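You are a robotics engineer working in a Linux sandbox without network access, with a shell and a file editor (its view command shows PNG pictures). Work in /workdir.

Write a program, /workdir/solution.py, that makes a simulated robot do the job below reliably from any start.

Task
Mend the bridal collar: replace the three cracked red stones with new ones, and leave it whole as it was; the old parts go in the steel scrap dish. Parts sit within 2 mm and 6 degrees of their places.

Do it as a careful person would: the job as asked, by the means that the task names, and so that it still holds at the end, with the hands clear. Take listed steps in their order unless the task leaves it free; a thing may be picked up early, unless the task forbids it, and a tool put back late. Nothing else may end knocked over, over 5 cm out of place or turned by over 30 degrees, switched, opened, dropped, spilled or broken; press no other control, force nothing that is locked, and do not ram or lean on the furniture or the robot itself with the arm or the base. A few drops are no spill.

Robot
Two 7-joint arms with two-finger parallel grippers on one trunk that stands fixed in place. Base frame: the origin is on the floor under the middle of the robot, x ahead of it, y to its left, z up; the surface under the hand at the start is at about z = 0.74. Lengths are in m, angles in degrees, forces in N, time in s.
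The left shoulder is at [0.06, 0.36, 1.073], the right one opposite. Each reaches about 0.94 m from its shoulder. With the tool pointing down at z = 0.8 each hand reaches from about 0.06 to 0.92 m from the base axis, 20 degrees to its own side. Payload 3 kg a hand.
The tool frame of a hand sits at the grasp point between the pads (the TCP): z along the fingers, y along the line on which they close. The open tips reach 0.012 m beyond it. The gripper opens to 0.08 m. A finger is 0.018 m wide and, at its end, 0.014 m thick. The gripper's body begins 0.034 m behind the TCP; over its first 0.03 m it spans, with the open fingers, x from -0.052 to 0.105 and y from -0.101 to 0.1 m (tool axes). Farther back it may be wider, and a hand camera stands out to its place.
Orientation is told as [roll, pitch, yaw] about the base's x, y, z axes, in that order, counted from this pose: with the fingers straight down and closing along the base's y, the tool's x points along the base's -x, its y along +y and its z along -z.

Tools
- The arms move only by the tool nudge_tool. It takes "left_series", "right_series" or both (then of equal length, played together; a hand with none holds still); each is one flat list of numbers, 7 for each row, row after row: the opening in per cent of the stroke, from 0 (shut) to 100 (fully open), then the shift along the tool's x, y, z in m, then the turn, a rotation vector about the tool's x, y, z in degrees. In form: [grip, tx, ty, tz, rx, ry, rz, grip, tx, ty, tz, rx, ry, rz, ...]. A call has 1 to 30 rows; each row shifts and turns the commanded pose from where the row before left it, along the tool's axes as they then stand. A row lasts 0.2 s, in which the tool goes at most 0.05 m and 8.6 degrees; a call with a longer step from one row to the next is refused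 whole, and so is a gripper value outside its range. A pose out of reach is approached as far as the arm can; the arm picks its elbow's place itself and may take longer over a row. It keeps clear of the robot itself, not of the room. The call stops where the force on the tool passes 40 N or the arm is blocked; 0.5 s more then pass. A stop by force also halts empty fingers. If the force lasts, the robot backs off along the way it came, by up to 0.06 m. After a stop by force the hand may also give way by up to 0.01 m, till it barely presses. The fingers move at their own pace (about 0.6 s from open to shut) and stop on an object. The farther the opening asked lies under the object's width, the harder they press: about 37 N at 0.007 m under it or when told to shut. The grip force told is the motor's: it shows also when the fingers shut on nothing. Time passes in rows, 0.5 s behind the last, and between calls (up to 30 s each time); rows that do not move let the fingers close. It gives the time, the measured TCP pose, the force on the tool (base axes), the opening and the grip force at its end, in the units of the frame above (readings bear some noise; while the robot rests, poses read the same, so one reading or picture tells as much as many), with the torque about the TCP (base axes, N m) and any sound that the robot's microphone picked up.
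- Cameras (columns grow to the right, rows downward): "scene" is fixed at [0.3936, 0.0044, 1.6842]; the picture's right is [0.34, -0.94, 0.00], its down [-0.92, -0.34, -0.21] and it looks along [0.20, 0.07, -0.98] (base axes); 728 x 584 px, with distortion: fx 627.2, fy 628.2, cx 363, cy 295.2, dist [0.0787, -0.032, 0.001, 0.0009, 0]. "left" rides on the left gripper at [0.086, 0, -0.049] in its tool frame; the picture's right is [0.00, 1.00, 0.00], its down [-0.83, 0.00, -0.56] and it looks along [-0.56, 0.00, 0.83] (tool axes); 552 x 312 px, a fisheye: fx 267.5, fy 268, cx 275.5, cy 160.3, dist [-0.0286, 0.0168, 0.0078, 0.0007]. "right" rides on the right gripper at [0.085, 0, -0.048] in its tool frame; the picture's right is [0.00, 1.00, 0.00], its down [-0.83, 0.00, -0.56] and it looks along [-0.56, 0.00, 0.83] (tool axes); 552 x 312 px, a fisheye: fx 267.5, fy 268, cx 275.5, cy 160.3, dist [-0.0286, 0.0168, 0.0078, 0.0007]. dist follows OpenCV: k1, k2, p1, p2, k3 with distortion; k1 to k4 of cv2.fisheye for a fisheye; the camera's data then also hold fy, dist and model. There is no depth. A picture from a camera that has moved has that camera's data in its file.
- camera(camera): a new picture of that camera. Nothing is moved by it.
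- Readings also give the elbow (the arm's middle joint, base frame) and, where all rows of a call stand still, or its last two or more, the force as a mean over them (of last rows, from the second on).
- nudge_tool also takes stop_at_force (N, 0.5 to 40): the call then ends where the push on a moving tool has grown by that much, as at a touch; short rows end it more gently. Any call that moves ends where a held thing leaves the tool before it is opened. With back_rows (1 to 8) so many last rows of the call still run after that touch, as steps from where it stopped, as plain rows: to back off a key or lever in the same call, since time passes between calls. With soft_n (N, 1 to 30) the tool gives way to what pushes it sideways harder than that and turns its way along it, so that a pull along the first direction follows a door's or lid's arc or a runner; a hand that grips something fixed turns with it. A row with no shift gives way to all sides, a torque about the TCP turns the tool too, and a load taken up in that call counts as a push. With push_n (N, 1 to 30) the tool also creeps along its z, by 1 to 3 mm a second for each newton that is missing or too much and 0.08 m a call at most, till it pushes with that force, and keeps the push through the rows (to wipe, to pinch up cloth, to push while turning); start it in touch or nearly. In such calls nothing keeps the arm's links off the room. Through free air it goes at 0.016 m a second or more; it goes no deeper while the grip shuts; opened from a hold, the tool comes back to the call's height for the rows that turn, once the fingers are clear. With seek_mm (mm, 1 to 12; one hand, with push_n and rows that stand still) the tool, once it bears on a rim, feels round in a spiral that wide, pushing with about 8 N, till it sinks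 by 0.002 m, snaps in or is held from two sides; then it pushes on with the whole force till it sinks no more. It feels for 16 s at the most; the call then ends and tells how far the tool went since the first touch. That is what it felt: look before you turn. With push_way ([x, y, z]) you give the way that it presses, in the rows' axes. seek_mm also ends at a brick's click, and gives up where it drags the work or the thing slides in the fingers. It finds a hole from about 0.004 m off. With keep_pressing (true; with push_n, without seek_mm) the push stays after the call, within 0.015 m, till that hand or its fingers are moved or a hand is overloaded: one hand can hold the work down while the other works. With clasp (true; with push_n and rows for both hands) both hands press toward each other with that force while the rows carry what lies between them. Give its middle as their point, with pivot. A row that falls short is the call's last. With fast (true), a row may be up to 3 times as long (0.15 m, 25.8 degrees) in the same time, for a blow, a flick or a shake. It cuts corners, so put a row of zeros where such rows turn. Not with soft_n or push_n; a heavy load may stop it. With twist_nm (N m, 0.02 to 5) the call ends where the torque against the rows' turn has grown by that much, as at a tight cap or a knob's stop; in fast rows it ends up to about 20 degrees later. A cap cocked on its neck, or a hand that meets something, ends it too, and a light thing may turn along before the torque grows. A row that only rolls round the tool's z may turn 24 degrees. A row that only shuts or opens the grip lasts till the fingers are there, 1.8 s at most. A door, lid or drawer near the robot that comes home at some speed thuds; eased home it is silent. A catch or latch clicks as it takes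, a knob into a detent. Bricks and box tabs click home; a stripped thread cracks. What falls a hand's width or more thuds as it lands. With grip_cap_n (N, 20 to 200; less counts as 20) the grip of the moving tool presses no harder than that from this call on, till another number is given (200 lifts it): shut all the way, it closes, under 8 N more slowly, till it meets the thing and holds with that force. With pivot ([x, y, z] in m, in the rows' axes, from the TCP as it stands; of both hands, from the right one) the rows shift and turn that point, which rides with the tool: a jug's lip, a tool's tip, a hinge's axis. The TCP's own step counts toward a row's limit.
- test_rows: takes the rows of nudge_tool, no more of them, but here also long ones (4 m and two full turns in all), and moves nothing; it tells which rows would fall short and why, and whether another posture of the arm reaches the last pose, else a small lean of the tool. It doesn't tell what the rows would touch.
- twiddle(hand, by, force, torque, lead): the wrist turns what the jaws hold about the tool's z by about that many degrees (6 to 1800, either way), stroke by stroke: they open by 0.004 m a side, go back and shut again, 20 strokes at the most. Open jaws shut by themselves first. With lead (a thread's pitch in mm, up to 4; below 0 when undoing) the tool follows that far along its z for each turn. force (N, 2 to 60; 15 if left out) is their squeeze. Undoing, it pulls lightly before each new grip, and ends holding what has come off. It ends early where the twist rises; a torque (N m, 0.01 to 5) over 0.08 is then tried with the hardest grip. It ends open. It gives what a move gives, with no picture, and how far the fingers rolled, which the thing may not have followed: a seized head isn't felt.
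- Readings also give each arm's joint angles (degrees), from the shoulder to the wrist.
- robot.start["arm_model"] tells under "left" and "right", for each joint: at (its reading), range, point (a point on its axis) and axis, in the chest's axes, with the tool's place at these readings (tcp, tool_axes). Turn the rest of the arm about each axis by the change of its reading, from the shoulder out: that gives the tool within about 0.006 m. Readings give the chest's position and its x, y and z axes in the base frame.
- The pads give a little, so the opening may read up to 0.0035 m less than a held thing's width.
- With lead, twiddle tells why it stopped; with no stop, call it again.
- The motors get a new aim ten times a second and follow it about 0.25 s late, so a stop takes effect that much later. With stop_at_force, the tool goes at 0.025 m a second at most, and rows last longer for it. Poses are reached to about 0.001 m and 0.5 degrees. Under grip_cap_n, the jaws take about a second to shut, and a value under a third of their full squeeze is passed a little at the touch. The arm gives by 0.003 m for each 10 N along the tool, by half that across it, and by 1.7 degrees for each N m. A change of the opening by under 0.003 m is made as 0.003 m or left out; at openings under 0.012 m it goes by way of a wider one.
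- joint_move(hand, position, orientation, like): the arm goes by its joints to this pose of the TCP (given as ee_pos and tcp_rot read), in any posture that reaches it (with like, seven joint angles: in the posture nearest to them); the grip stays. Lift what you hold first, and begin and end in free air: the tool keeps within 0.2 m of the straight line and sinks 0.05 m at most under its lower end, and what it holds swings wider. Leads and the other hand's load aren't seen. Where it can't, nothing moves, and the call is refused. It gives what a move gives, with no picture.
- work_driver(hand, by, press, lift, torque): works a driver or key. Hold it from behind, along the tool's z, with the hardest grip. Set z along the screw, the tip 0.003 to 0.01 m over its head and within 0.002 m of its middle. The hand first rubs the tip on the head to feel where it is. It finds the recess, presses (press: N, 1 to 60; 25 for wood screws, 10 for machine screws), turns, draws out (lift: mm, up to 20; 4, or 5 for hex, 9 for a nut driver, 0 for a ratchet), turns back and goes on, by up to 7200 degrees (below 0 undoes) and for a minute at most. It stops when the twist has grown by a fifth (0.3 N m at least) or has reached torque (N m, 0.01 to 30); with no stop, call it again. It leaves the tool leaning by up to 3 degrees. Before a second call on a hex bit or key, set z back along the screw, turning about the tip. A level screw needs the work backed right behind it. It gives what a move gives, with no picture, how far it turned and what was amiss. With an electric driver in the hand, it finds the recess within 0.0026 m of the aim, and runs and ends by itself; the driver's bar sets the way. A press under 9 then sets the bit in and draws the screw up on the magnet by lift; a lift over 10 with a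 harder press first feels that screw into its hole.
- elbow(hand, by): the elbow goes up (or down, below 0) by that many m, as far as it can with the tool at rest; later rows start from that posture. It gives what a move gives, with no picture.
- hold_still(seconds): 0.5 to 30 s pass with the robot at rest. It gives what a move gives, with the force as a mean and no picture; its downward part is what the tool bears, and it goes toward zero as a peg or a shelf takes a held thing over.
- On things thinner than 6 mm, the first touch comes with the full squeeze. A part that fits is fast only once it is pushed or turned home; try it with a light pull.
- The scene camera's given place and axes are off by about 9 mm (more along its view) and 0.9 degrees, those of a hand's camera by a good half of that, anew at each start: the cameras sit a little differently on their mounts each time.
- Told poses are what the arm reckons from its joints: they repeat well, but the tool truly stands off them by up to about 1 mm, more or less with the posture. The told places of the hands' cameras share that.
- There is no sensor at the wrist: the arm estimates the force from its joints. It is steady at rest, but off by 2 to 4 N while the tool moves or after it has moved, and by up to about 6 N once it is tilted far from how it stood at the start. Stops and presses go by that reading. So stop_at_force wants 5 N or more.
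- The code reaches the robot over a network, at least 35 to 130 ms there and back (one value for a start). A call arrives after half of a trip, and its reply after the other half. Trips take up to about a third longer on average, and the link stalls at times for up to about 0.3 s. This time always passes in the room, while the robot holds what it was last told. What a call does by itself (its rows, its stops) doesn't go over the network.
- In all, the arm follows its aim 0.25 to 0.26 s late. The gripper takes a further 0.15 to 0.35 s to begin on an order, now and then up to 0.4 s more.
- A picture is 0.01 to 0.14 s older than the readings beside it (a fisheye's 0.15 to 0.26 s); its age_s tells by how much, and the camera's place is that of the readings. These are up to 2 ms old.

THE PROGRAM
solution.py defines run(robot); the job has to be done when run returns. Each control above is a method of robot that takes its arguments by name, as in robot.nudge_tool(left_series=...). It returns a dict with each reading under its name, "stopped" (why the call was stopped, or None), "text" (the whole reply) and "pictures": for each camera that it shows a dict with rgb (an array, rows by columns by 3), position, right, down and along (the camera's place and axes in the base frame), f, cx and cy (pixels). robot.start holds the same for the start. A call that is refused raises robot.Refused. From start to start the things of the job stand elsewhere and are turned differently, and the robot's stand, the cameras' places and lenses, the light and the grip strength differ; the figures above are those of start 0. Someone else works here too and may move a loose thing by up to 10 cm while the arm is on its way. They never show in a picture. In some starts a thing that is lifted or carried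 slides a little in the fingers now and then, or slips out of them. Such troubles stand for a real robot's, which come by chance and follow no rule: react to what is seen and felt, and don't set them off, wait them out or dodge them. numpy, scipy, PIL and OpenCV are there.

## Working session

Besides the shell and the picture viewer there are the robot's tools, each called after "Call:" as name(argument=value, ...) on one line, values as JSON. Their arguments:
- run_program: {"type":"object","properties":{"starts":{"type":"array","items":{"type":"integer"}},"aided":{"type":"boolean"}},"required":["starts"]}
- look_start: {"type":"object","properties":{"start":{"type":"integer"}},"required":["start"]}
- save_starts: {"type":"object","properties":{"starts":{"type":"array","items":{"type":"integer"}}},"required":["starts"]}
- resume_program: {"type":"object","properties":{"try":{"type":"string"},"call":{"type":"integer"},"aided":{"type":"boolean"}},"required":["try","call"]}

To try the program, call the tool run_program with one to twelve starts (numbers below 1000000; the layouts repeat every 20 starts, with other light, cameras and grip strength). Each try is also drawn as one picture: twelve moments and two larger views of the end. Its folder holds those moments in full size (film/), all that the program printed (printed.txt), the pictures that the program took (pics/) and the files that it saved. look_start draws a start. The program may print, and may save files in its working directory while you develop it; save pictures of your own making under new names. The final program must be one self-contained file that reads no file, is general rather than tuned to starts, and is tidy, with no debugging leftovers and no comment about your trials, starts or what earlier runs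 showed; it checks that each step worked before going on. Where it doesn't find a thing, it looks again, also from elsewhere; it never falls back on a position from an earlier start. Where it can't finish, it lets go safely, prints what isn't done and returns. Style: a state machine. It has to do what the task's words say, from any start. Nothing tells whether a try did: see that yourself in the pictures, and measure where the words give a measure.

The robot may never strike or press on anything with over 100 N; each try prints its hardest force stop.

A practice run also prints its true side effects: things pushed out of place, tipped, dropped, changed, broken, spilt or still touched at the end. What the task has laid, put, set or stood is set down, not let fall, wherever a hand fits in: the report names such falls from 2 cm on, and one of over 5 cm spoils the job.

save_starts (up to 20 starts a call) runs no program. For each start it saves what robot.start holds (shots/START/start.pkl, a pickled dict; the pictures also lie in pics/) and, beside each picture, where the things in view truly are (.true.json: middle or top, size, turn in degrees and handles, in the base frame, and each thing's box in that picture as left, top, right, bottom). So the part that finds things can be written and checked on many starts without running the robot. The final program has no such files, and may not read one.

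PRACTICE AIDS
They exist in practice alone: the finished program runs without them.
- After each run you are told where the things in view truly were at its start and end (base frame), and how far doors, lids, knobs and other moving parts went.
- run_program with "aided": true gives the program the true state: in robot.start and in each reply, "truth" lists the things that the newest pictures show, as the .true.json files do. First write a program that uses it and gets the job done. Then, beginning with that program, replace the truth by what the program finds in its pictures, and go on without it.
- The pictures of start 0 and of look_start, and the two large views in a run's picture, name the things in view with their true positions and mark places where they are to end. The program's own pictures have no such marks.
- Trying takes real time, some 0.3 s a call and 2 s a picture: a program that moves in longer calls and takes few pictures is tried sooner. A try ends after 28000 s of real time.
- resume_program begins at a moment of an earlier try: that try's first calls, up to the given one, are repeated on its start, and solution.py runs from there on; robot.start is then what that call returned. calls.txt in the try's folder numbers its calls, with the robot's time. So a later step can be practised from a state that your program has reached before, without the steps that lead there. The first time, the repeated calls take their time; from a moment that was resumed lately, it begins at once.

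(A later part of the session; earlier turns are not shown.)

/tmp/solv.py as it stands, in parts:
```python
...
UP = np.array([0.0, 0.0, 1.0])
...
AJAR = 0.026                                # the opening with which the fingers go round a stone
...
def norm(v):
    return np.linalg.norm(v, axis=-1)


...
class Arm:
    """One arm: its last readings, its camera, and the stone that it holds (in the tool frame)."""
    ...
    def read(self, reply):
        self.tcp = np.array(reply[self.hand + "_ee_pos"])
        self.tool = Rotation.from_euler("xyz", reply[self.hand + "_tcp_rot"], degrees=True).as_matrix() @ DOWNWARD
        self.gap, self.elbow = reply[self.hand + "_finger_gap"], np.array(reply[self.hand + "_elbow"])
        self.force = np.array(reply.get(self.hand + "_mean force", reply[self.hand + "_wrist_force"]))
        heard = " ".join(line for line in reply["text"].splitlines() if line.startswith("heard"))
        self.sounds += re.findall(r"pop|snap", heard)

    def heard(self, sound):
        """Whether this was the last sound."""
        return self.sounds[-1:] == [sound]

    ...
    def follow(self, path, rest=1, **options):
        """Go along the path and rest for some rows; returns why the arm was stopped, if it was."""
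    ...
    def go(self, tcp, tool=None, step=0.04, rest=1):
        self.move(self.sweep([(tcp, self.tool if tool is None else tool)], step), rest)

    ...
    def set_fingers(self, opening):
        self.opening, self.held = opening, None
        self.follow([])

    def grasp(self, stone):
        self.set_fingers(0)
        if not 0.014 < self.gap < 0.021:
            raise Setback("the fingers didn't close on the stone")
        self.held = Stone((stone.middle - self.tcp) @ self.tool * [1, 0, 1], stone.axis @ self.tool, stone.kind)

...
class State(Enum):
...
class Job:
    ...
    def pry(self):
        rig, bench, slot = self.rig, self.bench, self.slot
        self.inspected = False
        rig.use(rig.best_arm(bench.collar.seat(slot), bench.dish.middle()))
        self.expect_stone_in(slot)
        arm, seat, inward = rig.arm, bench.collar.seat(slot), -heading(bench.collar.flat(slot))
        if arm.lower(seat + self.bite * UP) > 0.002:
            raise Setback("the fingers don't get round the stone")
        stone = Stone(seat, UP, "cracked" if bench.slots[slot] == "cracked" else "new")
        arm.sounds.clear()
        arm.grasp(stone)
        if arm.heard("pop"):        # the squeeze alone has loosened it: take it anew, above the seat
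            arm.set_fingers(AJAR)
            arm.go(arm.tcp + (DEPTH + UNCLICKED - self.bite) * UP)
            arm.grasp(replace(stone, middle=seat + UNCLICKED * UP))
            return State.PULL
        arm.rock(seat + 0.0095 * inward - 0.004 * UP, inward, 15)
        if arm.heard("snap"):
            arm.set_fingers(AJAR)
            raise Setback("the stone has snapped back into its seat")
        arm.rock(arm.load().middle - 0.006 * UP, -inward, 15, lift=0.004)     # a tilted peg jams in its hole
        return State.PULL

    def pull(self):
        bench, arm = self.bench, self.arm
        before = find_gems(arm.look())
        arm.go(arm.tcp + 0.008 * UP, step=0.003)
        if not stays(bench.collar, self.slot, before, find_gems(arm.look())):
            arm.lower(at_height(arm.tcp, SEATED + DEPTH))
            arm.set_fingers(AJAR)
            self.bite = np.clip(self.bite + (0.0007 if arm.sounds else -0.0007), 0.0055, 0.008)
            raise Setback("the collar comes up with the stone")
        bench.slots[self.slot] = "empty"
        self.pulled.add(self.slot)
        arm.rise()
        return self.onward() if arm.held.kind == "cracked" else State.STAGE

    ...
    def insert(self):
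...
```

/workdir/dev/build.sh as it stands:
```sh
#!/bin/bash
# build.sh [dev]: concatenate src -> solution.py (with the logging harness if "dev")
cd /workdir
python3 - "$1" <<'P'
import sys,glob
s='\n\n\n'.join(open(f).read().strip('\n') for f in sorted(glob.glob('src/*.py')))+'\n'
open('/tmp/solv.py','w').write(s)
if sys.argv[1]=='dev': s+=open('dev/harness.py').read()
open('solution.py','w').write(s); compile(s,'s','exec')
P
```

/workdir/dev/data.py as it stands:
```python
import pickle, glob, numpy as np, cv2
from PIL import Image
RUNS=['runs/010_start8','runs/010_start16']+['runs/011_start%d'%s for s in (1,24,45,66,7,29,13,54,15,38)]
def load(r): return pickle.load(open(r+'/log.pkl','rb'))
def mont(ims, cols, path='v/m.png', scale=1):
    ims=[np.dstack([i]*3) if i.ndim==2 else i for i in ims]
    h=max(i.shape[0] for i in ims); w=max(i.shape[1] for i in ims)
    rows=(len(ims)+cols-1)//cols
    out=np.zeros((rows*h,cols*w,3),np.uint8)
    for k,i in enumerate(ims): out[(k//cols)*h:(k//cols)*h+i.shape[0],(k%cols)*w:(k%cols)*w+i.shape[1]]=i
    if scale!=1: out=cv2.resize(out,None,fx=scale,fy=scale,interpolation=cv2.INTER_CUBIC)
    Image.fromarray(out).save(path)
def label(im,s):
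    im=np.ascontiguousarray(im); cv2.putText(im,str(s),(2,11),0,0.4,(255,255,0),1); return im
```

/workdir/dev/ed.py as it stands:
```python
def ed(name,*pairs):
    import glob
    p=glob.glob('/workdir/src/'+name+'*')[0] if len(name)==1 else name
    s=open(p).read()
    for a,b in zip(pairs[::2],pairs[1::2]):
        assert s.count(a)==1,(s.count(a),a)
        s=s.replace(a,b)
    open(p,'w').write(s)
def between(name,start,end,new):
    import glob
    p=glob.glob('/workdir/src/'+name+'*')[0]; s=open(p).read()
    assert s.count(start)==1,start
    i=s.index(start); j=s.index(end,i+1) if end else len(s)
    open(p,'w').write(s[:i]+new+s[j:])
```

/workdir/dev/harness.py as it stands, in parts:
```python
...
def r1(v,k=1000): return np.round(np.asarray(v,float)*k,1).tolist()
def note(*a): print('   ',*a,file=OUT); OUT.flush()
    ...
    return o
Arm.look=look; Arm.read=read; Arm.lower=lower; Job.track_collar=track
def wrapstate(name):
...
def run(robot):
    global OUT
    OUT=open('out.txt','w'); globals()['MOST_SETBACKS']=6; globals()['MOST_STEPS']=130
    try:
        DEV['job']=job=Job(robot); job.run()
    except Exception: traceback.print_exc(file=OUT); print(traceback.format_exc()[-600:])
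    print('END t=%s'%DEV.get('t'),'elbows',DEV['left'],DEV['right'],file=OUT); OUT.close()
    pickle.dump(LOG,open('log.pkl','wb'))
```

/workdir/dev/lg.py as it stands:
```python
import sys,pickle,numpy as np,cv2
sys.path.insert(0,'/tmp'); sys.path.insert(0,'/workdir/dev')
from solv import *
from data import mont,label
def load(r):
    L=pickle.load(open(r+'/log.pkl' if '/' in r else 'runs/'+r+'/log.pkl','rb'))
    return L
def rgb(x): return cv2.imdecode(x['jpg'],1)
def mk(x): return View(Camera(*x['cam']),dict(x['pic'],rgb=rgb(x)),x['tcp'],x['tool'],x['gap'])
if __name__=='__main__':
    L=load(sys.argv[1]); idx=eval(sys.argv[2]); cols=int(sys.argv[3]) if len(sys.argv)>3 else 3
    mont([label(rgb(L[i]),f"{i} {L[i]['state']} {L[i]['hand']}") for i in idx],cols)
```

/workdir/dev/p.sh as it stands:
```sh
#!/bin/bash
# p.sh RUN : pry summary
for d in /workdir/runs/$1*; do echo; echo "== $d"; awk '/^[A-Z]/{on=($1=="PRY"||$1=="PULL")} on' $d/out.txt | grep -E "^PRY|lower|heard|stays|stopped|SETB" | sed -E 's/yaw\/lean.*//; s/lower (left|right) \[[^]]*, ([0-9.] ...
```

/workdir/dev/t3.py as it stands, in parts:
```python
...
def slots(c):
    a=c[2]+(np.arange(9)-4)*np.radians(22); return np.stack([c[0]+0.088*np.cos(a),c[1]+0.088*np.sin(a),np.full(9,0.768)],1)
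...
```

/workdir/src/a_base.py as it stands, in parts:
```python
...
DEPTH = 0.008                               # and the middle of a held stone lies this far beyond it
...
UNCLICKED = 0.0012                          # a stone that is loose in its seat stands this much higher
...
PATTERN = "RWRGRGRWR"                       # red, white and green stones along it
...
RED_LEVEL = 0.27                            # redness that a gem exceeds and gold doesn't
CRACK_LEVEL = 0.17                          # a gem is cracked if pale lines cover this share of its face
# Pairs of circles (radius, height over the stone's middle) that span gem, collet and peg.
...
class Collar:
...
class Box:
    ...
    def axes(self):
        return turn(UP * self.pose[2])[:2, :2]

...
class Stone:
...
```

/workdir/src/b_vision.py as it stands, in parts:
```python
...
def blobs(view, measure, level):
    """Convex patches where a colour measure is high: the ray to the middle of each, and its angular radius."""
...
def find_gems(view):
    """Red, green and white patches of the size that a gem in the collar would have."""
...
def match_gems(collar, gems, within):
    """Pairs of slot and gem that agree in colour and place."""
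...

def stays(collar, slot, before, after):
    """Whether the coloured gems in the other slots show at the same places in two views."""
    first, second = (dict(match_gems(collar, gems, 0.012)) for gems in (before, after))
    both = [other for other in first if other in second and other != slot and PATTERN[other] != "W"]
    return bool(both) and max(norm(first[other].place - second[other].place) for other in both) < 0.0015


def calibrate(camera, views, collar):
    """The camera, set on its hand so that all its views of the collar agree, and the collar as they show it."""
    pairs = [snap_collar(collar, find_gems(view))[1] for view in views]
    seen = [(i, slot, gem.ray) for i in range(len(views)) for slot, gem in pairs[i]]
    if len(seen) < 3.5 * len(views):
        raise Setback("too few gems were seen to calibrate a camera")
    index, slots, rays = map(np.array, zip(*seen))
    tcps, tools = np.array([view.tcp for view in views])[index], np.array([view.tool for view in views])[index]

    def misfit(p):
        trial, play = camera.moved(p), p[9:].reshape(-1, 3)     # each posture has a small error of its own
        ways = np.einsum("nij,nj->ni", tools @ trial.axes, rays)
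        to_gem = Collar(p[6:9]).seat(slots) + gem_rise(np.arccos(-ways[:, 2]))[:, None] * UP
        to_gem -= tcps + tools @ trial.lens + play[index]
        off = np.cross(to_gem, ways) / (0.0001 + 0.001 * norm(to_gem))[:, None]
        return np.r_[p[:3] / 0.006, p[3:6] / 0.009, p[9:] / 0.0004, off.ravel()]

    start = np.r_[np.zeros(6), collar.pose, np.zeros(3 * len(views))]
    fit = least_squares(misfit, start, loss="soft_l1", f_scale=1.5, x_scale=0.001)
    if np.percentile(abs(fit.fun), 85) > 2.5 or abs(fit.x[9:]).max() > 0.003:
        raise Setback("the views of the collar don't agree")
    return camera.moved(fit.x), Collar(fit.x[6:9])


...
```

```bash
cd /workdir; python3 dev/chk.py 035; dev/p.sh 035 | grep -E "==|SETBACK" | sed -E 's/ +/ /g; s/!! SETBACK PULL the collar comes up with the stone/UP/' | cut -c1-230
```

```text
200 t=452.7 elbows 0.378 0.3579 | crack 0.07 0.54 | red 0.0 0.265 | stays [10.0, 0.4, 5.3, 0.2, 0.3] | Fz 16.41 | bad [] | [('PULL', '#35'), ('PULL', '#52')]
221 t=543.0 elbows 0.517 0.362 | crack 0.08 0.51 | red 0.005 0.25 | stays [0.4, 1.4, 0.3] | Fz 17.04 | bad [] | [('PICK', '#40')]
242 t=440.8 elbows 0.3781 0.364 | crack 0.06 0.54 | red 0.0 0.25 | stays [0.4, 0.3, 2.4, 0.1] | Fz 17.26 | bad [] | [('PULL', '#55')]
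263 t=410.9 elbows 0.3779 0.3751 | crack 0.09 0.51 | red 0.019 0.282 | stays [10.4, 0.1, 0.2, 0.5] | Fz 15.06 | bad [] | [('PULL', '#35')]
284 t=480.9 elbows 0.4551 0.3629 | crack 0.14 0.51 | red 0.002 0.287 | stays [7.8, 0.1, 0.3, 0.2] | Fz 18.95 | bad [] | [('PULL', '#35')]
305 t=409.8 elbows 0.3859 0.371 | crack 0.13 0.49 | red 0.006 0.275 | stays [0.7, 0.4, 0.1] | Fz 15.03 | bad [] | []
326 t=591.8 elbows 0.433 0.361 | crack 0.11 0.51 | red 0.019 0.28 | stays [8.3, 0.5, 6.6, 0.5, 0.4] | Fz 17.0 | bad [] | [('PULL', '#35'), ('PULL', '#52'), ('PICK', '#74')]
347 t=509.7 elbows 0.374 0.365 | crack 0.09 0.52 | red 0.011 0.263 | stays [1.2, 0.3, 0.3] | Fz 15.67 | bad [] | []
368 t=544.6 elbows 0.4759 0.3591 | crack 0.09 0.48 | red 0.009 0.281 | stays [0.6, 5.5, 0.5, 0.3] | Fz 15.75 | bad [] | [('PULL', '#53')]
389 t=444.1 elbows 0.5099 0.3631 | crack 0.09 0.5 | red 0.003 0.268 | stays [0.6, 0.4, 0.1] | Fz 17.7 | bad [] | []
== /workdir/runs/035_start200
PRY t=100.3 #33 left z 766.3 off [0.1, 0.3, 0.3] 112.8 ['heard: pop'] [585.5, 101.4, 766.7] [0.78, -1.01, 0.9] gap 0.017 114.3 ['heard: snap'] [585.5, 101.4, 766.7] [0.85, -0.98, 0.8] gap 0.026 stays #35 2 {4: 6.6, 5: 10.0} 121.6 
PRY t=220.1 #50 left z 767.0 off [0.3, 0.3, 0.0] 232.5 ['heard: pop'] [540.5, 53.0, 767.1] [-0.52, -0.68, 1.62] gap 0.017 234.0 ['heard: snap'] [540.5, 53.0, 767.1] [-0.52, -0.73, 1.45] gap 0.026 stays #52 4 {1: 7.6, 2: 5.3} 241.0
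== /workdir/runs/035_start221
== /workdir/runs/035_start242
PRY t=281.9 #53 left z 766.3 off [-0.2, 0.3, 0.7] 297.2 ['heard: pop'] [639.6, -97.9, 767.0] [-0.22, 2.08, 1.02] gap 0.0172 298.7 ['heard: snap'] [639.6, -97.9, 767.0] [-0.17, 2.07, 1.0] gap 0.026 stays #55 8 {6: 2.4} z 767.5 off 
== /workdir/runs/035_start263
PRY t=100.1 #33 left z 766.3 off [0.1, 0.1, 0.6] 112.9 ['heard: pop'] [640.3, 174.6, 767.0] [1.08, -0.4, 0.97] gap 0.0167 113.9 ['heard: snap'] [640.3, 174.6, 767.0] [1.07, -0.46, 0.8] gap 0.0267 stays #35 2 {4: 7.5, 5: 10.4} 121.
== /workdir/runs/035_start284
PRY t=96.5 #33 left z 766.3 off [-0.7, 0.3, -0.2] 109.0 ['heard: pop'] [623.0, 133.2, 766.1] [1.48, -0.02, 0.96] gap 0.0169 110.5 ['heard: snap'] [623.0, 133.2, 766.1] [1.6, -0.07, 0.73] gap 0.0259 stays #35 2 {4: 7.8} z 767.5 off
== /workdir/runs/035_start305
== /workdir/runs/035_start326
PRY t=103.2 #33 left z 766.3 off [0.1, -0.1, 0.1] 116.3 ['heard: pop'] [569.9, 125.8, 766.4] [0.98, -2.35, 0.55] gap 0.0169 117.9 ['heard: snap'] [569.9, 125.8, 766.4] [1.01, -2.33, 0.53] gap 0.0259 stays #35 2 {4: 5.8, 5: 8.3} z 
PRY t=230.7 #50 left z 767.0 off [-0.5, -0.2, 0.4] 242.4 ['heard: pop'] [539.4, 66.8, 767.6] [3.08, -0.85, 0.5] gap 0.0167 243.7 ['heard: snap'] [539.3, 66.8, 767.6] [3.07, -0.75, 0.33] gap 0.0257 stays #52 4 {1: 6.2, 2: 4.1, 3: 6
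== /workdir/runs/035_start347
== /workdir/runs/035_start368
PRY t=257.4 #51 left z 766.3 off [-0.1, 0.3, -0.2] 268.9 ['heard: pop'] [592.8, 66.3, 766.2] [-0.26, 0.38, 0.3] gap 0.017 270.1 ['heard: snap'] [592.8, 66.2, 766.2] [-0.33, 0.39, 0.25] gap 0.026 stays #53 4 {1: 8.0, 2: 5.5} 277.0 
== /workdir/runs/035_start389
```

```bash
cd /workdir && for p in 200:112.8 326:116.3 263:112.9 284:109.0 368:268.9 242:297.2; do s=${p%:*}; t=${p#*:}; echo $s $(grep -B1 " $t s" runs/035_start$s/calls.txt | tr '\n' '|'); done
cp /tmp/solv.py solution.py && cat >> solution.py <<'E'

def run(robot):
    arm=Arm(robot,'left'); arm.opening=AJAR
    def say(t):
        T=robot.camera(camera='left')['truth']; c=[x for x in T if 'cracked' in x['name']]; c=min(c,key=lambda x:norm(np.array(x['centre'])-arm.tcp)) if c else None
        g=[x['centre'][2] for x in T if x['name'] in('green stone','white stone')]
        print(t,arm.sounds,round(arm.tcp[2],4),arm.gap,'stone',c and c['centre'][2],'others',g)
    arm.set_fingers(0); say('shut')
    arm.go(arm.tcp+0.003*UP,step=0.001); say('up3')
    arm.go(arm.tcp+0.008*UP,step=0.003); say('up11')
E
```

```text
200 88 111.6 s nudge_tool|89 112.8 s nudge_tool|
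326 87 115.1 s nudge_tool|88 116.3 s nudge_tool|
263 90 111.7 s nudge_tool|91 112.9 s nudge_tool|
284 89 107.9 s nudge_tool|90 109.0 s nudge_tool|
368 187 267.7 s nudge_tool|188 268.9 s nudge_tool|
242 214 296.0 s nudge_tool|215 297.2 s nudge_tool|
```

Call:
resume_program(try="runs/035_start200", call=88, aided=true)

```text
start 200: the program ran to its end; ended at 116 s after 7 calls; force stops 0; side effects: nc worn2 is still touched; picture: runs/036_start200/film.png
truly, at the start (base frame, m): bridal collar middle [0.606, 0.028, 0.752], turned -110.0 degrees; red stone middle [0.651, 0.106, 0.76], turned -110.0 degrees; white stone middle [0.618, 0.11, 0.76], turned -110.0 degrees; red stone middle [0.572, 0.374, 0.748], turned -128.0 degrees; green stone middle [0.558, 0.08, 0.76], turned -110.0 degrees; red stone middle [0.509, 0.253, 0.757], turned 153.0 degrees; green stone middle [0.536, 0.018, 0.76], turned -110.0 degrees; red stone middle [0.544, -0.014, 0.76], turned -110.0 degrees; white stone middle [0.563, -0.042, 0.76], turned -110.0 degrees; red stone middle [0.557, 0.318, 0.757], turned -76.0 degrees; cracked red stone middle [0.585, 0.101, 0.76], turned -110.0 degrees; cracked red stone middle [0.541, 0.052, 0.76], turned -110.0 degrees; cracked red stone middle [0.591, -0.06, 0.76], turned -110.0 degrees; dish top [0.595, -0.167, 0.753], turned -90.0 degrees; steel scrap dish middle [0.595, -0.167, 0.758], turned -90.0 degrees; pink stone middle [0.572, 0.243, 0.765], turned 90.0 degrees
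truly, at the end (base frame, m): bridal collar middle [0.606, 0.029, 0.752], turned -110.0 degrees; red stone middle [0.651, 0.107, 0.76], turned -110.0 degrees; white stone middle [0.618, 0.111, 0.76], turned -110.0 degrees; red stone middle [0.572, 0.374, 0.748], turned -128.0 degrees; green stone middle [0.559, 0.082, 0.76], turned -110.0 degrees; red stone middle [0.509, 0.253, 0.757], turned 153.0 degrees; green stone middle [0.536, 0.02, 0.76], turned -110.0 degrees; red stone middle [0.543, -0.013, 0.76], turned -110.0 degrees; white stone middle [0.563, -0.04, 0.76], turned -110.0 degrees; red stone middle [0.557, 0.318, 0.757], turned -76.0 degrees; cracked red stone middle [0.585, 0.102, 0.771], turned -110.0 degrees; cracked red stone middle [0.541, 0.053, 0.76], turned -110.0 degrees; cracked red stone middle [0.591, -0.059, 0.76], turned -110.0 degrees; dish top [0.595, -0.167, 0.753], turned -90.0 degrees; grey work board middle [0.633, 0.038, 0.744], turned -90.0 degrees; purple stone middle [0.612, 0.225, 0.765], turned 90.0 degrees
shut [] 0.7668 0.017 stone 0.76 others [0.76, 0.76, 0.76, 0.76]
up3 ['pop'] 0.7686 0.017 stone 0.761 others [0.761, 0.761, 0.76, 0.76]
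up11 ['pop'] 0.7784 0.0168 stone 0.771 others [0.76, 0.76, 0.76, 0.76]
```

Call:
resume_program(try="runs/035_start326", call=87, aided=true)

```text
start 326: the program ran to its end; ended at 120 s after 7 calls; force stops 0; side effects: nc worn2 is still touched; picture: runs/037_start326/film.png
truly, at the start (base frame, m): bridal collar middle [0.609, 0.06, 0.752], turned -95.0 degrees; red stone middle [0.632, 0.147, 0.76], turned -95.0 degrees; white stone middle [0.599, 0.142, 0.76], turned -95.0 degrees; red stone middle [0.53, 0.206, 0.757], turned 85.0 degrees; green stone middle [0.55, 0.099, 0.76], turned -95.0 degrees; red stone middle [0.475, 0.035, 0.748], turned 53.0 degrees; green stone middle [0.544, 0.033, 0.76], turned -95.0 degrees; red stone middle [0.56, 0.004, 0.76], turned -95.0 degrees; white stone middle [0.586, -0.018, 0.76], turned -95.0 degrees; red stone middle [0.495, 0.308, 0.748], turned 154.0 degrees; cracked red stone middle [0.57, 0.125, 0.76], turned -95.0 degrees; cracked red stone middle [0.54, 0.067, 0.76], turned -95.0 degrees; cracked red stone middle [0.618, -0.028, 0.76], turned -95.0 degrees; dish top [0.595, -0.155, 0.753], turned -90.0 degrees; pink stone middle [0.575, 0.255, 0.765], turned 90.0 degrees; stone holder middle [0.595, 0.255, 0.755], turned -90.0 degrees
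truly, at the end (base frame, m): bridal collar middle [0.608, 0.062, 0.752], turned -95.0 degrees; red stone middle [0.632, 0.148, 0.76], turned -95.0 degrees; white stone middle [0.599, 0.143, 0.76], turned -95.0 degrees; red stone middle [0.53, 0.206, 0.757], turned 85.0 degrees; green stone middle [0.549, 0.1, 0.76], turned -95.0 degrees; red stone middle [0.475, 0.035, 0.748], turned 53.0 degrees; green stone middle [0.544, 0.035, 0.76], turned -95.0 degrees; red stone middle [0.559, 0.005, 0.76], turned -95.0 degrees; white stone middle [0.585, -0.017, 0.76], turned -95.0 degrees; red stone middle [0.495, 0.308, 0.748], turned 154.0 degrees; cracked red stone middle [0.57, 0.126, 0.771], turned -95.0 degrees; cracked red stone middle [0.54, 0.068, 0.76], turned -95.0 degrees; cracked red stone middle [0.617, -0.027, 0.76], turned -95.0 degrees; dish top [0.595, -0.155, 0.753], turned -90.0 degrees; grey work board middle [0.635, 0.05, 0.744], turned -90.0 degrees; purple stone middle [0.615, 0.237, 0.765], turned 90.0 degrees
shut [] 0.7664 0.0169 stone 0.76 others [0.76, 0.76, 0.76, 0.76]
up3 ['pop'] 0.7682 0.0169 stone 0.761 others [0.761, 0.761, 0.76, 0.76]
up11 ['pop'] 0.7779 0.0167 stone 0.771 others [0.76, 0.76, 0.76, 0.76]
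```

Call:
resume_program(try="runs/035_start263", call=90, aided=true)

```text
start 263: the program ran to its end; ended at 117 s after 7 calls; force stops 0; side effects: nc worn2 is still touched; picture: runs/038_start263/film.png
truly, at the start (base frame, m): bridal collar middle [0.669, 0.104, 0.752], turned -104.0 degrees; red stone middle [0.706, 0.185, 0.76], turned -104.0 degrees; white stone middle [0.672, 0.186, 0.76], turned -104.0 degrees; red stone middle [0.583, 0.394, 0.757], turned 19.0 degrees; green stone middle [0.616, 0.151, 0.76], turned -104.0 degrees; red stone middle [0.544, 0.297, 0.748], turned -121.0 degrees; green stone middle [0.6, 0.087, 0.76], turned -104.0 degrees; red stone middle [0.611, 0.055, 0.76], turned -104.0 degrees; white stone middle [0.633, 0.03, 0.76], turned -104.0 degrees; red stone middle [0.674, 0.236, 0.757], turned 13.0 degrees; cracked red stone middle [0.641, 0.174, 0.76], turned -104.0 degrees; cracked red stone middle [0.602, 0.121, 0.76], turned -104.0 degrees; cracked red stone middle [0.663, 0.015, 0.76], turned -104.0 degrees; dish top [0.645, -0.105, 0.753], turned -90.0 degrees; pink stone middle [0.625, 0.305, 0.765], turned 90.0 degrees; purple stone middle [0.665, 0.287, 0.765], turned 90.0 degrees
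truly, at the end (base frame, m): bridal collar middle [0.669, 0.104, 0.752], turned -104.0 degrees; red stone middle [0.706, 0.186, 0.76], turned -104.0 degrees; white stone middle [0.672, 0.186, 0.76], turned -104.0 degrees; red stone middle [0.583, 0.394, 0.757], turned 19.0 degrees; green stone middle [0.616, 0.151, 0.76], turned -104.0 degrees; red stone middle [0.544, 0.297, 0.748], turned -121.0 degrees; green stone middle [0.6, 0.087, 0.76], turned -104.0 degrees; red stone middle [0.611, 0.056, 0.76], turned -104.0 degrees; white stone middle [0.633, 0.03, 0.76], turned -104.0 degrees; red stone middle [0.674, 0.236, 0.757], turned 13.0 degrees; cracked red stone middle [0.641, 0.174, 0.77], turned -104.0 degrees; cracked red stone middle [0.602, 0.121, 0.76], turned -104.0 degrees; cracked red stone middle [0.663, 0.015, 0.76], turned -104.0 degrees; dish top [0.645, -0.105, 0.753], turned -90.0 degrees; grey work board middle [0.685, 0.1, 0.744], turned -90.0 degrees; purple stone middle [0.665, 0.287, 0.765], turned 90.0 degrees
shut ['pop'] 0.7669 0.0167 stone 0.76 others [0.76, 0.76, 0.76, 0.76]
up3 ['pop'] 0.7691 0.0167 stone 0.762 others [0.76, 0.76, 0.76, 0.76]
up11 ['pop'] 0.7777 0.0167 stone 0.77 others [0.76, 0.76, 0.76, 0.76]
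```

```bash
cd /workdir && cat > dev/t_stay.py <<'E'
import sys,glob,re; sys.path.insert(0,'/workdir/dev')
from lg import *
def gems3(v,c):
    out={}
    for slot,g in match_gems(c,find_gems(v),0.012):
        if PATTERN[slot]=='W': continue
        m,l=(v.red,0.27) if g.colour=='R' else (v.green,0.2)
        size=min(blobs(v,m,l),key=lambda b:norm(b[0]-g.ray))[1]
        way=v.axes@g.ray; sl=np.arccos(-way[2]); d=0.0072*np.cos(0.85*sl)**0.45/size
        out[slot]=(g.place,v.at+d*way)
    return out
rows=[]
for r in sorted(glob.glob('runs/03[0145]_*')):
    L=load(r); t=open(r+'/out.txt').read()
    for i,slot in re.findall(r'stays #(\d+) (\d)',t):
        i=int(i); slot=int(slot); c=Collar(L[i]['collar']); a,b=gems3(mk(L[i-1]),c),gems3(mk(L[i]),c)
        tz=max([x['centre'][2] for x in L[i]['truth'] if x['name'] in('green stone','white stone')] or [0])
        ks=[k for k in a if k in b and k!=slot]
        rows.append((tz>0.7615,slot,r[5:],{k:(round(1000*norm(a[k][0]-b[k][0]),1),round(1000*(b[k][1][2]-a[k][1][2]),1)) for k in ks}))
for up in(False,True):
    R=[x for x in rows if x[0]==up]; print(up,len(R))
    key=lambda x:max([abs(v[1]) for v in x[3].values()] or [9])
    for x in sorted(R,key=key)[::1 if up else -1][:7]: print('  ',x[1:3],{k:tuple(map(float,v)) for k,v in x[3].items()})
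E
python3 dev/t_stay.py
```

```text
False 61
   (4, '035_start347') {5: (0.3, -2.6), 6: (0.3, -0.1)}
   (2, '031_start14') {3: (0.2, -1.2), 4: (0.4, -2.6), 5: (0.1, -0.2)}
   (2, '034_start18') {3: (0.3, -0.5), 4: (0.9, 2.3), 5: (0.5, 0.2)}
   (4, '031_start14') {5: (0.4, -2.2), 6: (0.3, 0.1)}
   (4, '031_start11') {5: (0.8, -2.2), 6: (0.7, -0.8)}
   (2, '035_start389') {4: (0.6, 2.1), 5: (0.4, -1.1)}
   (4, '034_start19') {5: (0.1, -1.7), 6: (0.2, -0.2)}
True 24
   (8, '031_start12') {6: (1.9, 4.5)}
   (4, '030_start12') {6: (4.2, 5.2)}
   (2, '030_start14') {4: (6.1, 5.6)}
   (4, '030_start11') {6: (5.0, 5.7)}
   (4, '030_start12') {6: (4.7, 5.8)}
   (8, '035_start242') {6: (2.4, 5.8)}
   (8, '030_start11') {6: (2.3, 6.1)}
```

```bash
cd /workdir/dev && cat > /tmp/e.py <<'E'
from ed import *
ed('d','''        stone = Stone(seat, UP, "cracked" if bench.slots[slot] == "cracked" else "new")
        arm.sounds.clear()
        arm.grasp(stone)
        if arm.heard("pop"):        # the squeeze alone has loosened it: take it anew, above the seat
            arm.set_fingers(AJAR)
            arm.go(arm.tcp + (DEPTH + UNCLICKED - self.bite) * UP)
            arm.grasp(replace(stone, middle=seat + UNCLICKED * UP))
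            return State.PULL
''','''        arm.sounds.clear()
        arm.grasp(Stone(seat, UP, "cracked" if bench.slots[slot] == "cracked" else "new"))
        arm.follow([], rest=4)
        if arm.heard("pop"):        # the squeeze alone has loosened it
            arm.go(arm.tcp + 0.003 * UP, step=0.001)
            return State.PULL
''','arm.go(arm.tcp + 0.008 * UP, step=0.003)','arm.go(arm.tcp + 0.01 * UP, step=0.003)')
between('b','def stays(','def calibrate(','''def stays(collar, slot, before, after):
    """Whether the gems in the other slots show at the same places in two views."""
    first, second = (dict(match_gems(collar, gems, 0.015)) for gems in (before, after))
    moves = [norm(first[other].place - second[other].place) / (2 if PATTERN[other] == "W" else 1)
             for other in first.keys() & second.keys() - {slot}]
    return bool(moves) and max(moves) < 0.0017


''')
ed('a','CRACK_LEVEL = 0.17 ','CRACK_LEVEL = 0.25 ')
E
python3 -c "import sys; sys.path.insert(0,'.'); exec(open('/tmp/e.py').read())" && cd .. && dev/build.sh dev; grep -B6 -A1 "SETBACK PICK" runs/035_start326/out.txt runs/035_start221/out.txt -h | cut -c1-200;  python3 dev/lg.py 035_start326 "[70,71,72,73,74,75]" 2
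```

```text
    lower left [594.9, -181.5, 769.1] off [0.7, -0.6, 2.2] yaw/lean [-90.0, -0.0, 0.0] held [-0.3, -0.0, 8.1] F [0.7, -1.6, 1.0] q [38.8, 63.0, 10.1, 64.9, -11.0, 52.8, -39.5]
    dish [595.0, -154.9, 5.9] [[595.0, -155.0, 753.0]] [[1.3, -28.5], [0.2, 28.5], [1.5, -0.0]]
EXAMINE t=387.9 #71 left
    fit #73 ([475.1, 35.0, 748.6], 180, 'unknown', 0.0) true ('red stone', [475.0, 35.0, 748.0], 180)
PICK t=396.4 #74 left
    lower left [469.8, 35.0, 757.2] off [-0.4, -0.2, 0.0] yaw/lean [-0.0, -30.0, 0.0] held None F [-0.4, -2.7, 0.4] q [85.0, 44.0, -38.4, 140.3, 0.4, -14.2, 58.8]
  !! SETBACK PICK the fingers didn't close on the stone #74
RECOVER t=407.6 #75 left
--
    lower left [640.1, -118.2, 768.3] off [0.3, -0.1, 0.2] yaw/lean [-91.0, 0.0, -0.0] held [-0.3, 0.0, 7.3] F [1.6, 2.2, 3.0] q [22.1, 64.5, 26.4, 67.7, -29.7, 54.4, -38.8]
    dish [639.8, -118.7, -20.7] [[640.0, -118.0, 753.0]] [[1.5, 0.0]]
EXAMINE t=152.6 #37 left
    fit #39 ([670.5, 377.5, 759.2], 180, 'unknown', 0.0) true ('red stone', [671.0, 378.0, 757.0], 180)
    block [651.4, 291.1, -27.2] [([651.0, 292.0, 755.0], -91.0)]
PICK t=162.7 #40 left
  !! SETBACK PICK the stone isn't where it was #40
RECOVER t=170.1 #41 left
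```

View /workdir/v/m.png

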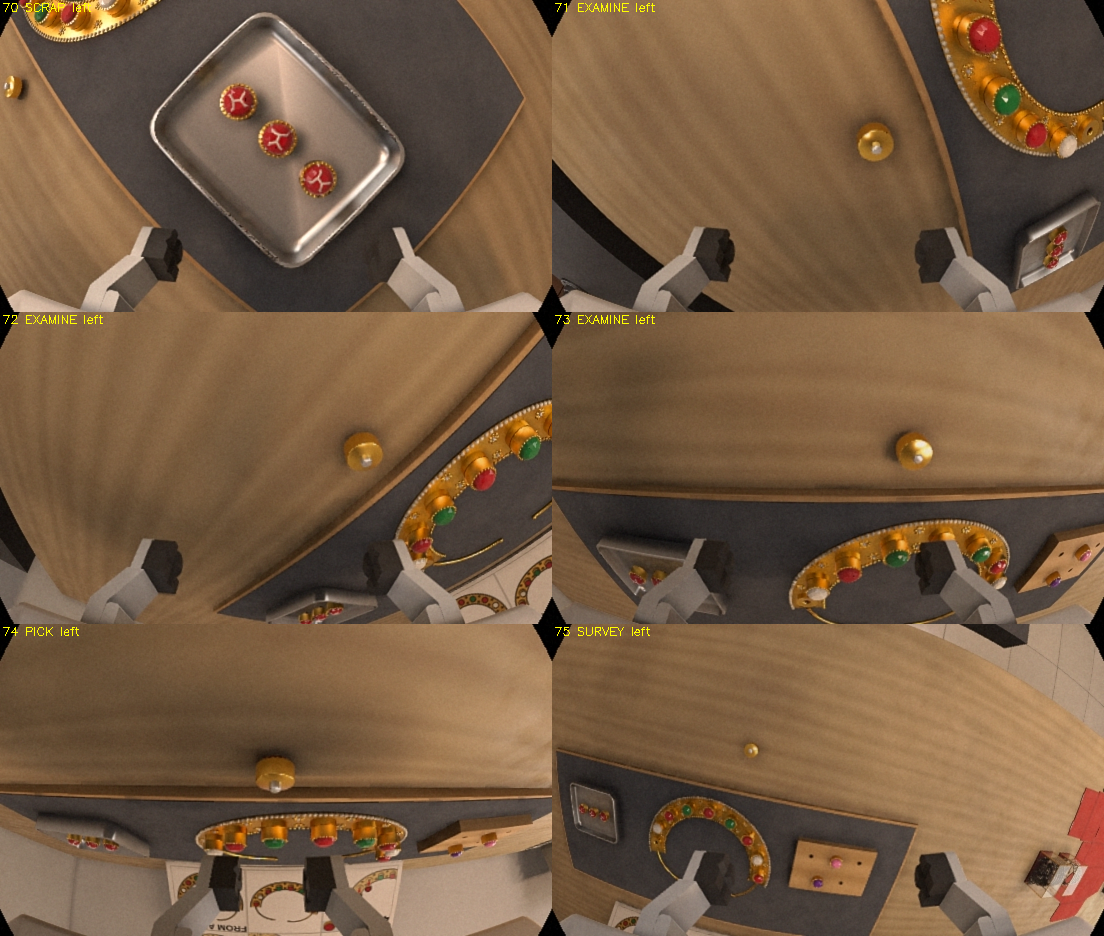

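```bash
cd /workdir && python3 - <<'E'
import sys; sys.path.insert(0,'dev')
from lg import *
for r,idx in(('035_start326',(73,74,75,76)),('035_start221',(39,40,41,42))):
    L=load(r)
    for i in idx: print(r,i,L[i]['state'],[(t['centre'],t.get('tilt')) for t in L[i]['truth'] if t['name']=='red stone' and (t['centre'][2]<0.759 )])
E
grep -A16 "SETBACK PICK" runs/035_start326/out.txt | cut -c1-200 | tail -13
```

```text
035_start326 73 EXAMINE [([0.475, 0.035, 0.748], 180)]
035_start326 74 PICK [([0.475, 0.035, 0.748], 180)]
035_start326 75 SURVEY [([0.446, 0.113, 0.748], 180)]
035_start326 76 SURVEY [([0.446, 0.113, 0.748], 180)]
035_start221 39 EXAMINE [([0.656, 0.432, 0.748], 0), ([0.738, 0.331, 0.757], 0), ([0.671, 0.378, 0.757], 180)]
035_start221 40 PICK [([0.656, 0.432, 0.748], 0), ([0.738, 0.331, 0.757], 0), ([0.754, 0.372, 0.757], 180)]
035_start221 41 SURVEY [([0.656, 0.432, 0.748], 0), ([0.738, 0.331, 0.757], 0), ([0.754, 0.372, 0.757], 180)]
035_start221 42 SURVEY [([0.656, 0.432, 0.748], 0), ([0.738, 0.331, 0.757], 0), ([0.754, 0.372, 0.757], 180)]
EXAMINE t=423.4 #79 right
    fit #81 ([445.9, 113.0, 749.0], 180, 'unknown', 0.0) true ('red stone', [446.0, 113.0, 748.0], 180)
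PICK t=435.0 #82 left
    lower left [446.9, 118.2, 757.2] off [-0.4, -0.2, 0.0] yaw/lean [-100.0, 5.0, 30.0] held None F [1.6, 0.9, 0.1] q [8.5, 27.7, 20.4, 138.8, 72.5, 20.4, -143.5]
STAGE t=453.7 #83 left
    lower left [427.0, -7.8, 756.0] off [-0.9, -0.2, -0.4] yaw/lean [-120.0, -25.0, -43.0] held [0.3, 0.0, 10.4] F [-1.3, -3.4, 2.4] q [98.5, 53.5, -41.6, 113.8, -10.7, 51.6, -49.2]
EXAMINE t=466.6 #83 left
    fit #85 ([428.4, -2.6, 749.1], 99, 'unknown', 0.0) true ('red stone', [429.0, -2.0, 749.0], 90)
PICK t=477.6 #86 left
    lower left [432.2, 3.2, 757.7] off [-0.1, -0.0, -0.5] yaw/lean [-124.0, 17.0, 25.0] held None F [2.5, -0.9, 0.1] q [1.9, 38.2, 35.3, 130.8, 27.0, 19.9, -118.0]
STAGE t=492.8 #87 left
    lower left [427.9, -6.2, 756.5] off [0.6, -0.4, -0.1] yaw/lean [-120.0, -25.0, -43.0] held [-2.2, 0.0, 10.2] F [2.2, -3.7, 2.9] q [77.3, 44.0, -20.8, 112.4, -33.5, 57.6, -34.9]
EXAMINE t=506.3 #87 left
```

```bash
cd /workdir && python3 - <<'E'
s=open('/workdir/dev/harness.py').read()
s=s.replace("Arm.look=look;","""SLIPS=0; _move=Arm.move
def move(s,path,rest=1):
    rng=DEV.setdefault('rng',np.random.default_rng(int(1e4*s.robot.start['left_ee_pos'][0])))
    if s.held and DEV.get('slips',0)<SLIPS and DEV['state'] in('INSERT','SCRAP','STAGE','PULL','PICK') and len(path)>1 and rng.random()<0.14:
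        DEV['slips']=DEV.get('slips',0)+1; k=rng.integers(1,len(path)+1); _move(s,path[:k],0); path=path[k:]
        s.read(s.robot.nudge_tool(**{s.hand+'_series':[40,0,0,0,0,0,0]*2})); note('SLIP',s.held.kind,r1(s.tcp))
        s.read(s.robot.nudge_tool(**{s.hand+'_series':[0,0,0,0,0,0,0]}))
    return _move(s,path,rest)
Arm.move=move
Arm.look=look;""")
s=s.replace("globals()['MOST_SETBACKS']=6; globals()['MOST_STEPS']=130","globals()['MOST_SETBACKS']=12; globals()['MOST_STEPS']=200")
open('/workdir/dev/harness.py','w').write(s)
E
dev/build.sh dev && sed -i 's/^SLIPS=0/SLIPS=3/' solution.py
```

```text
(no output)
```

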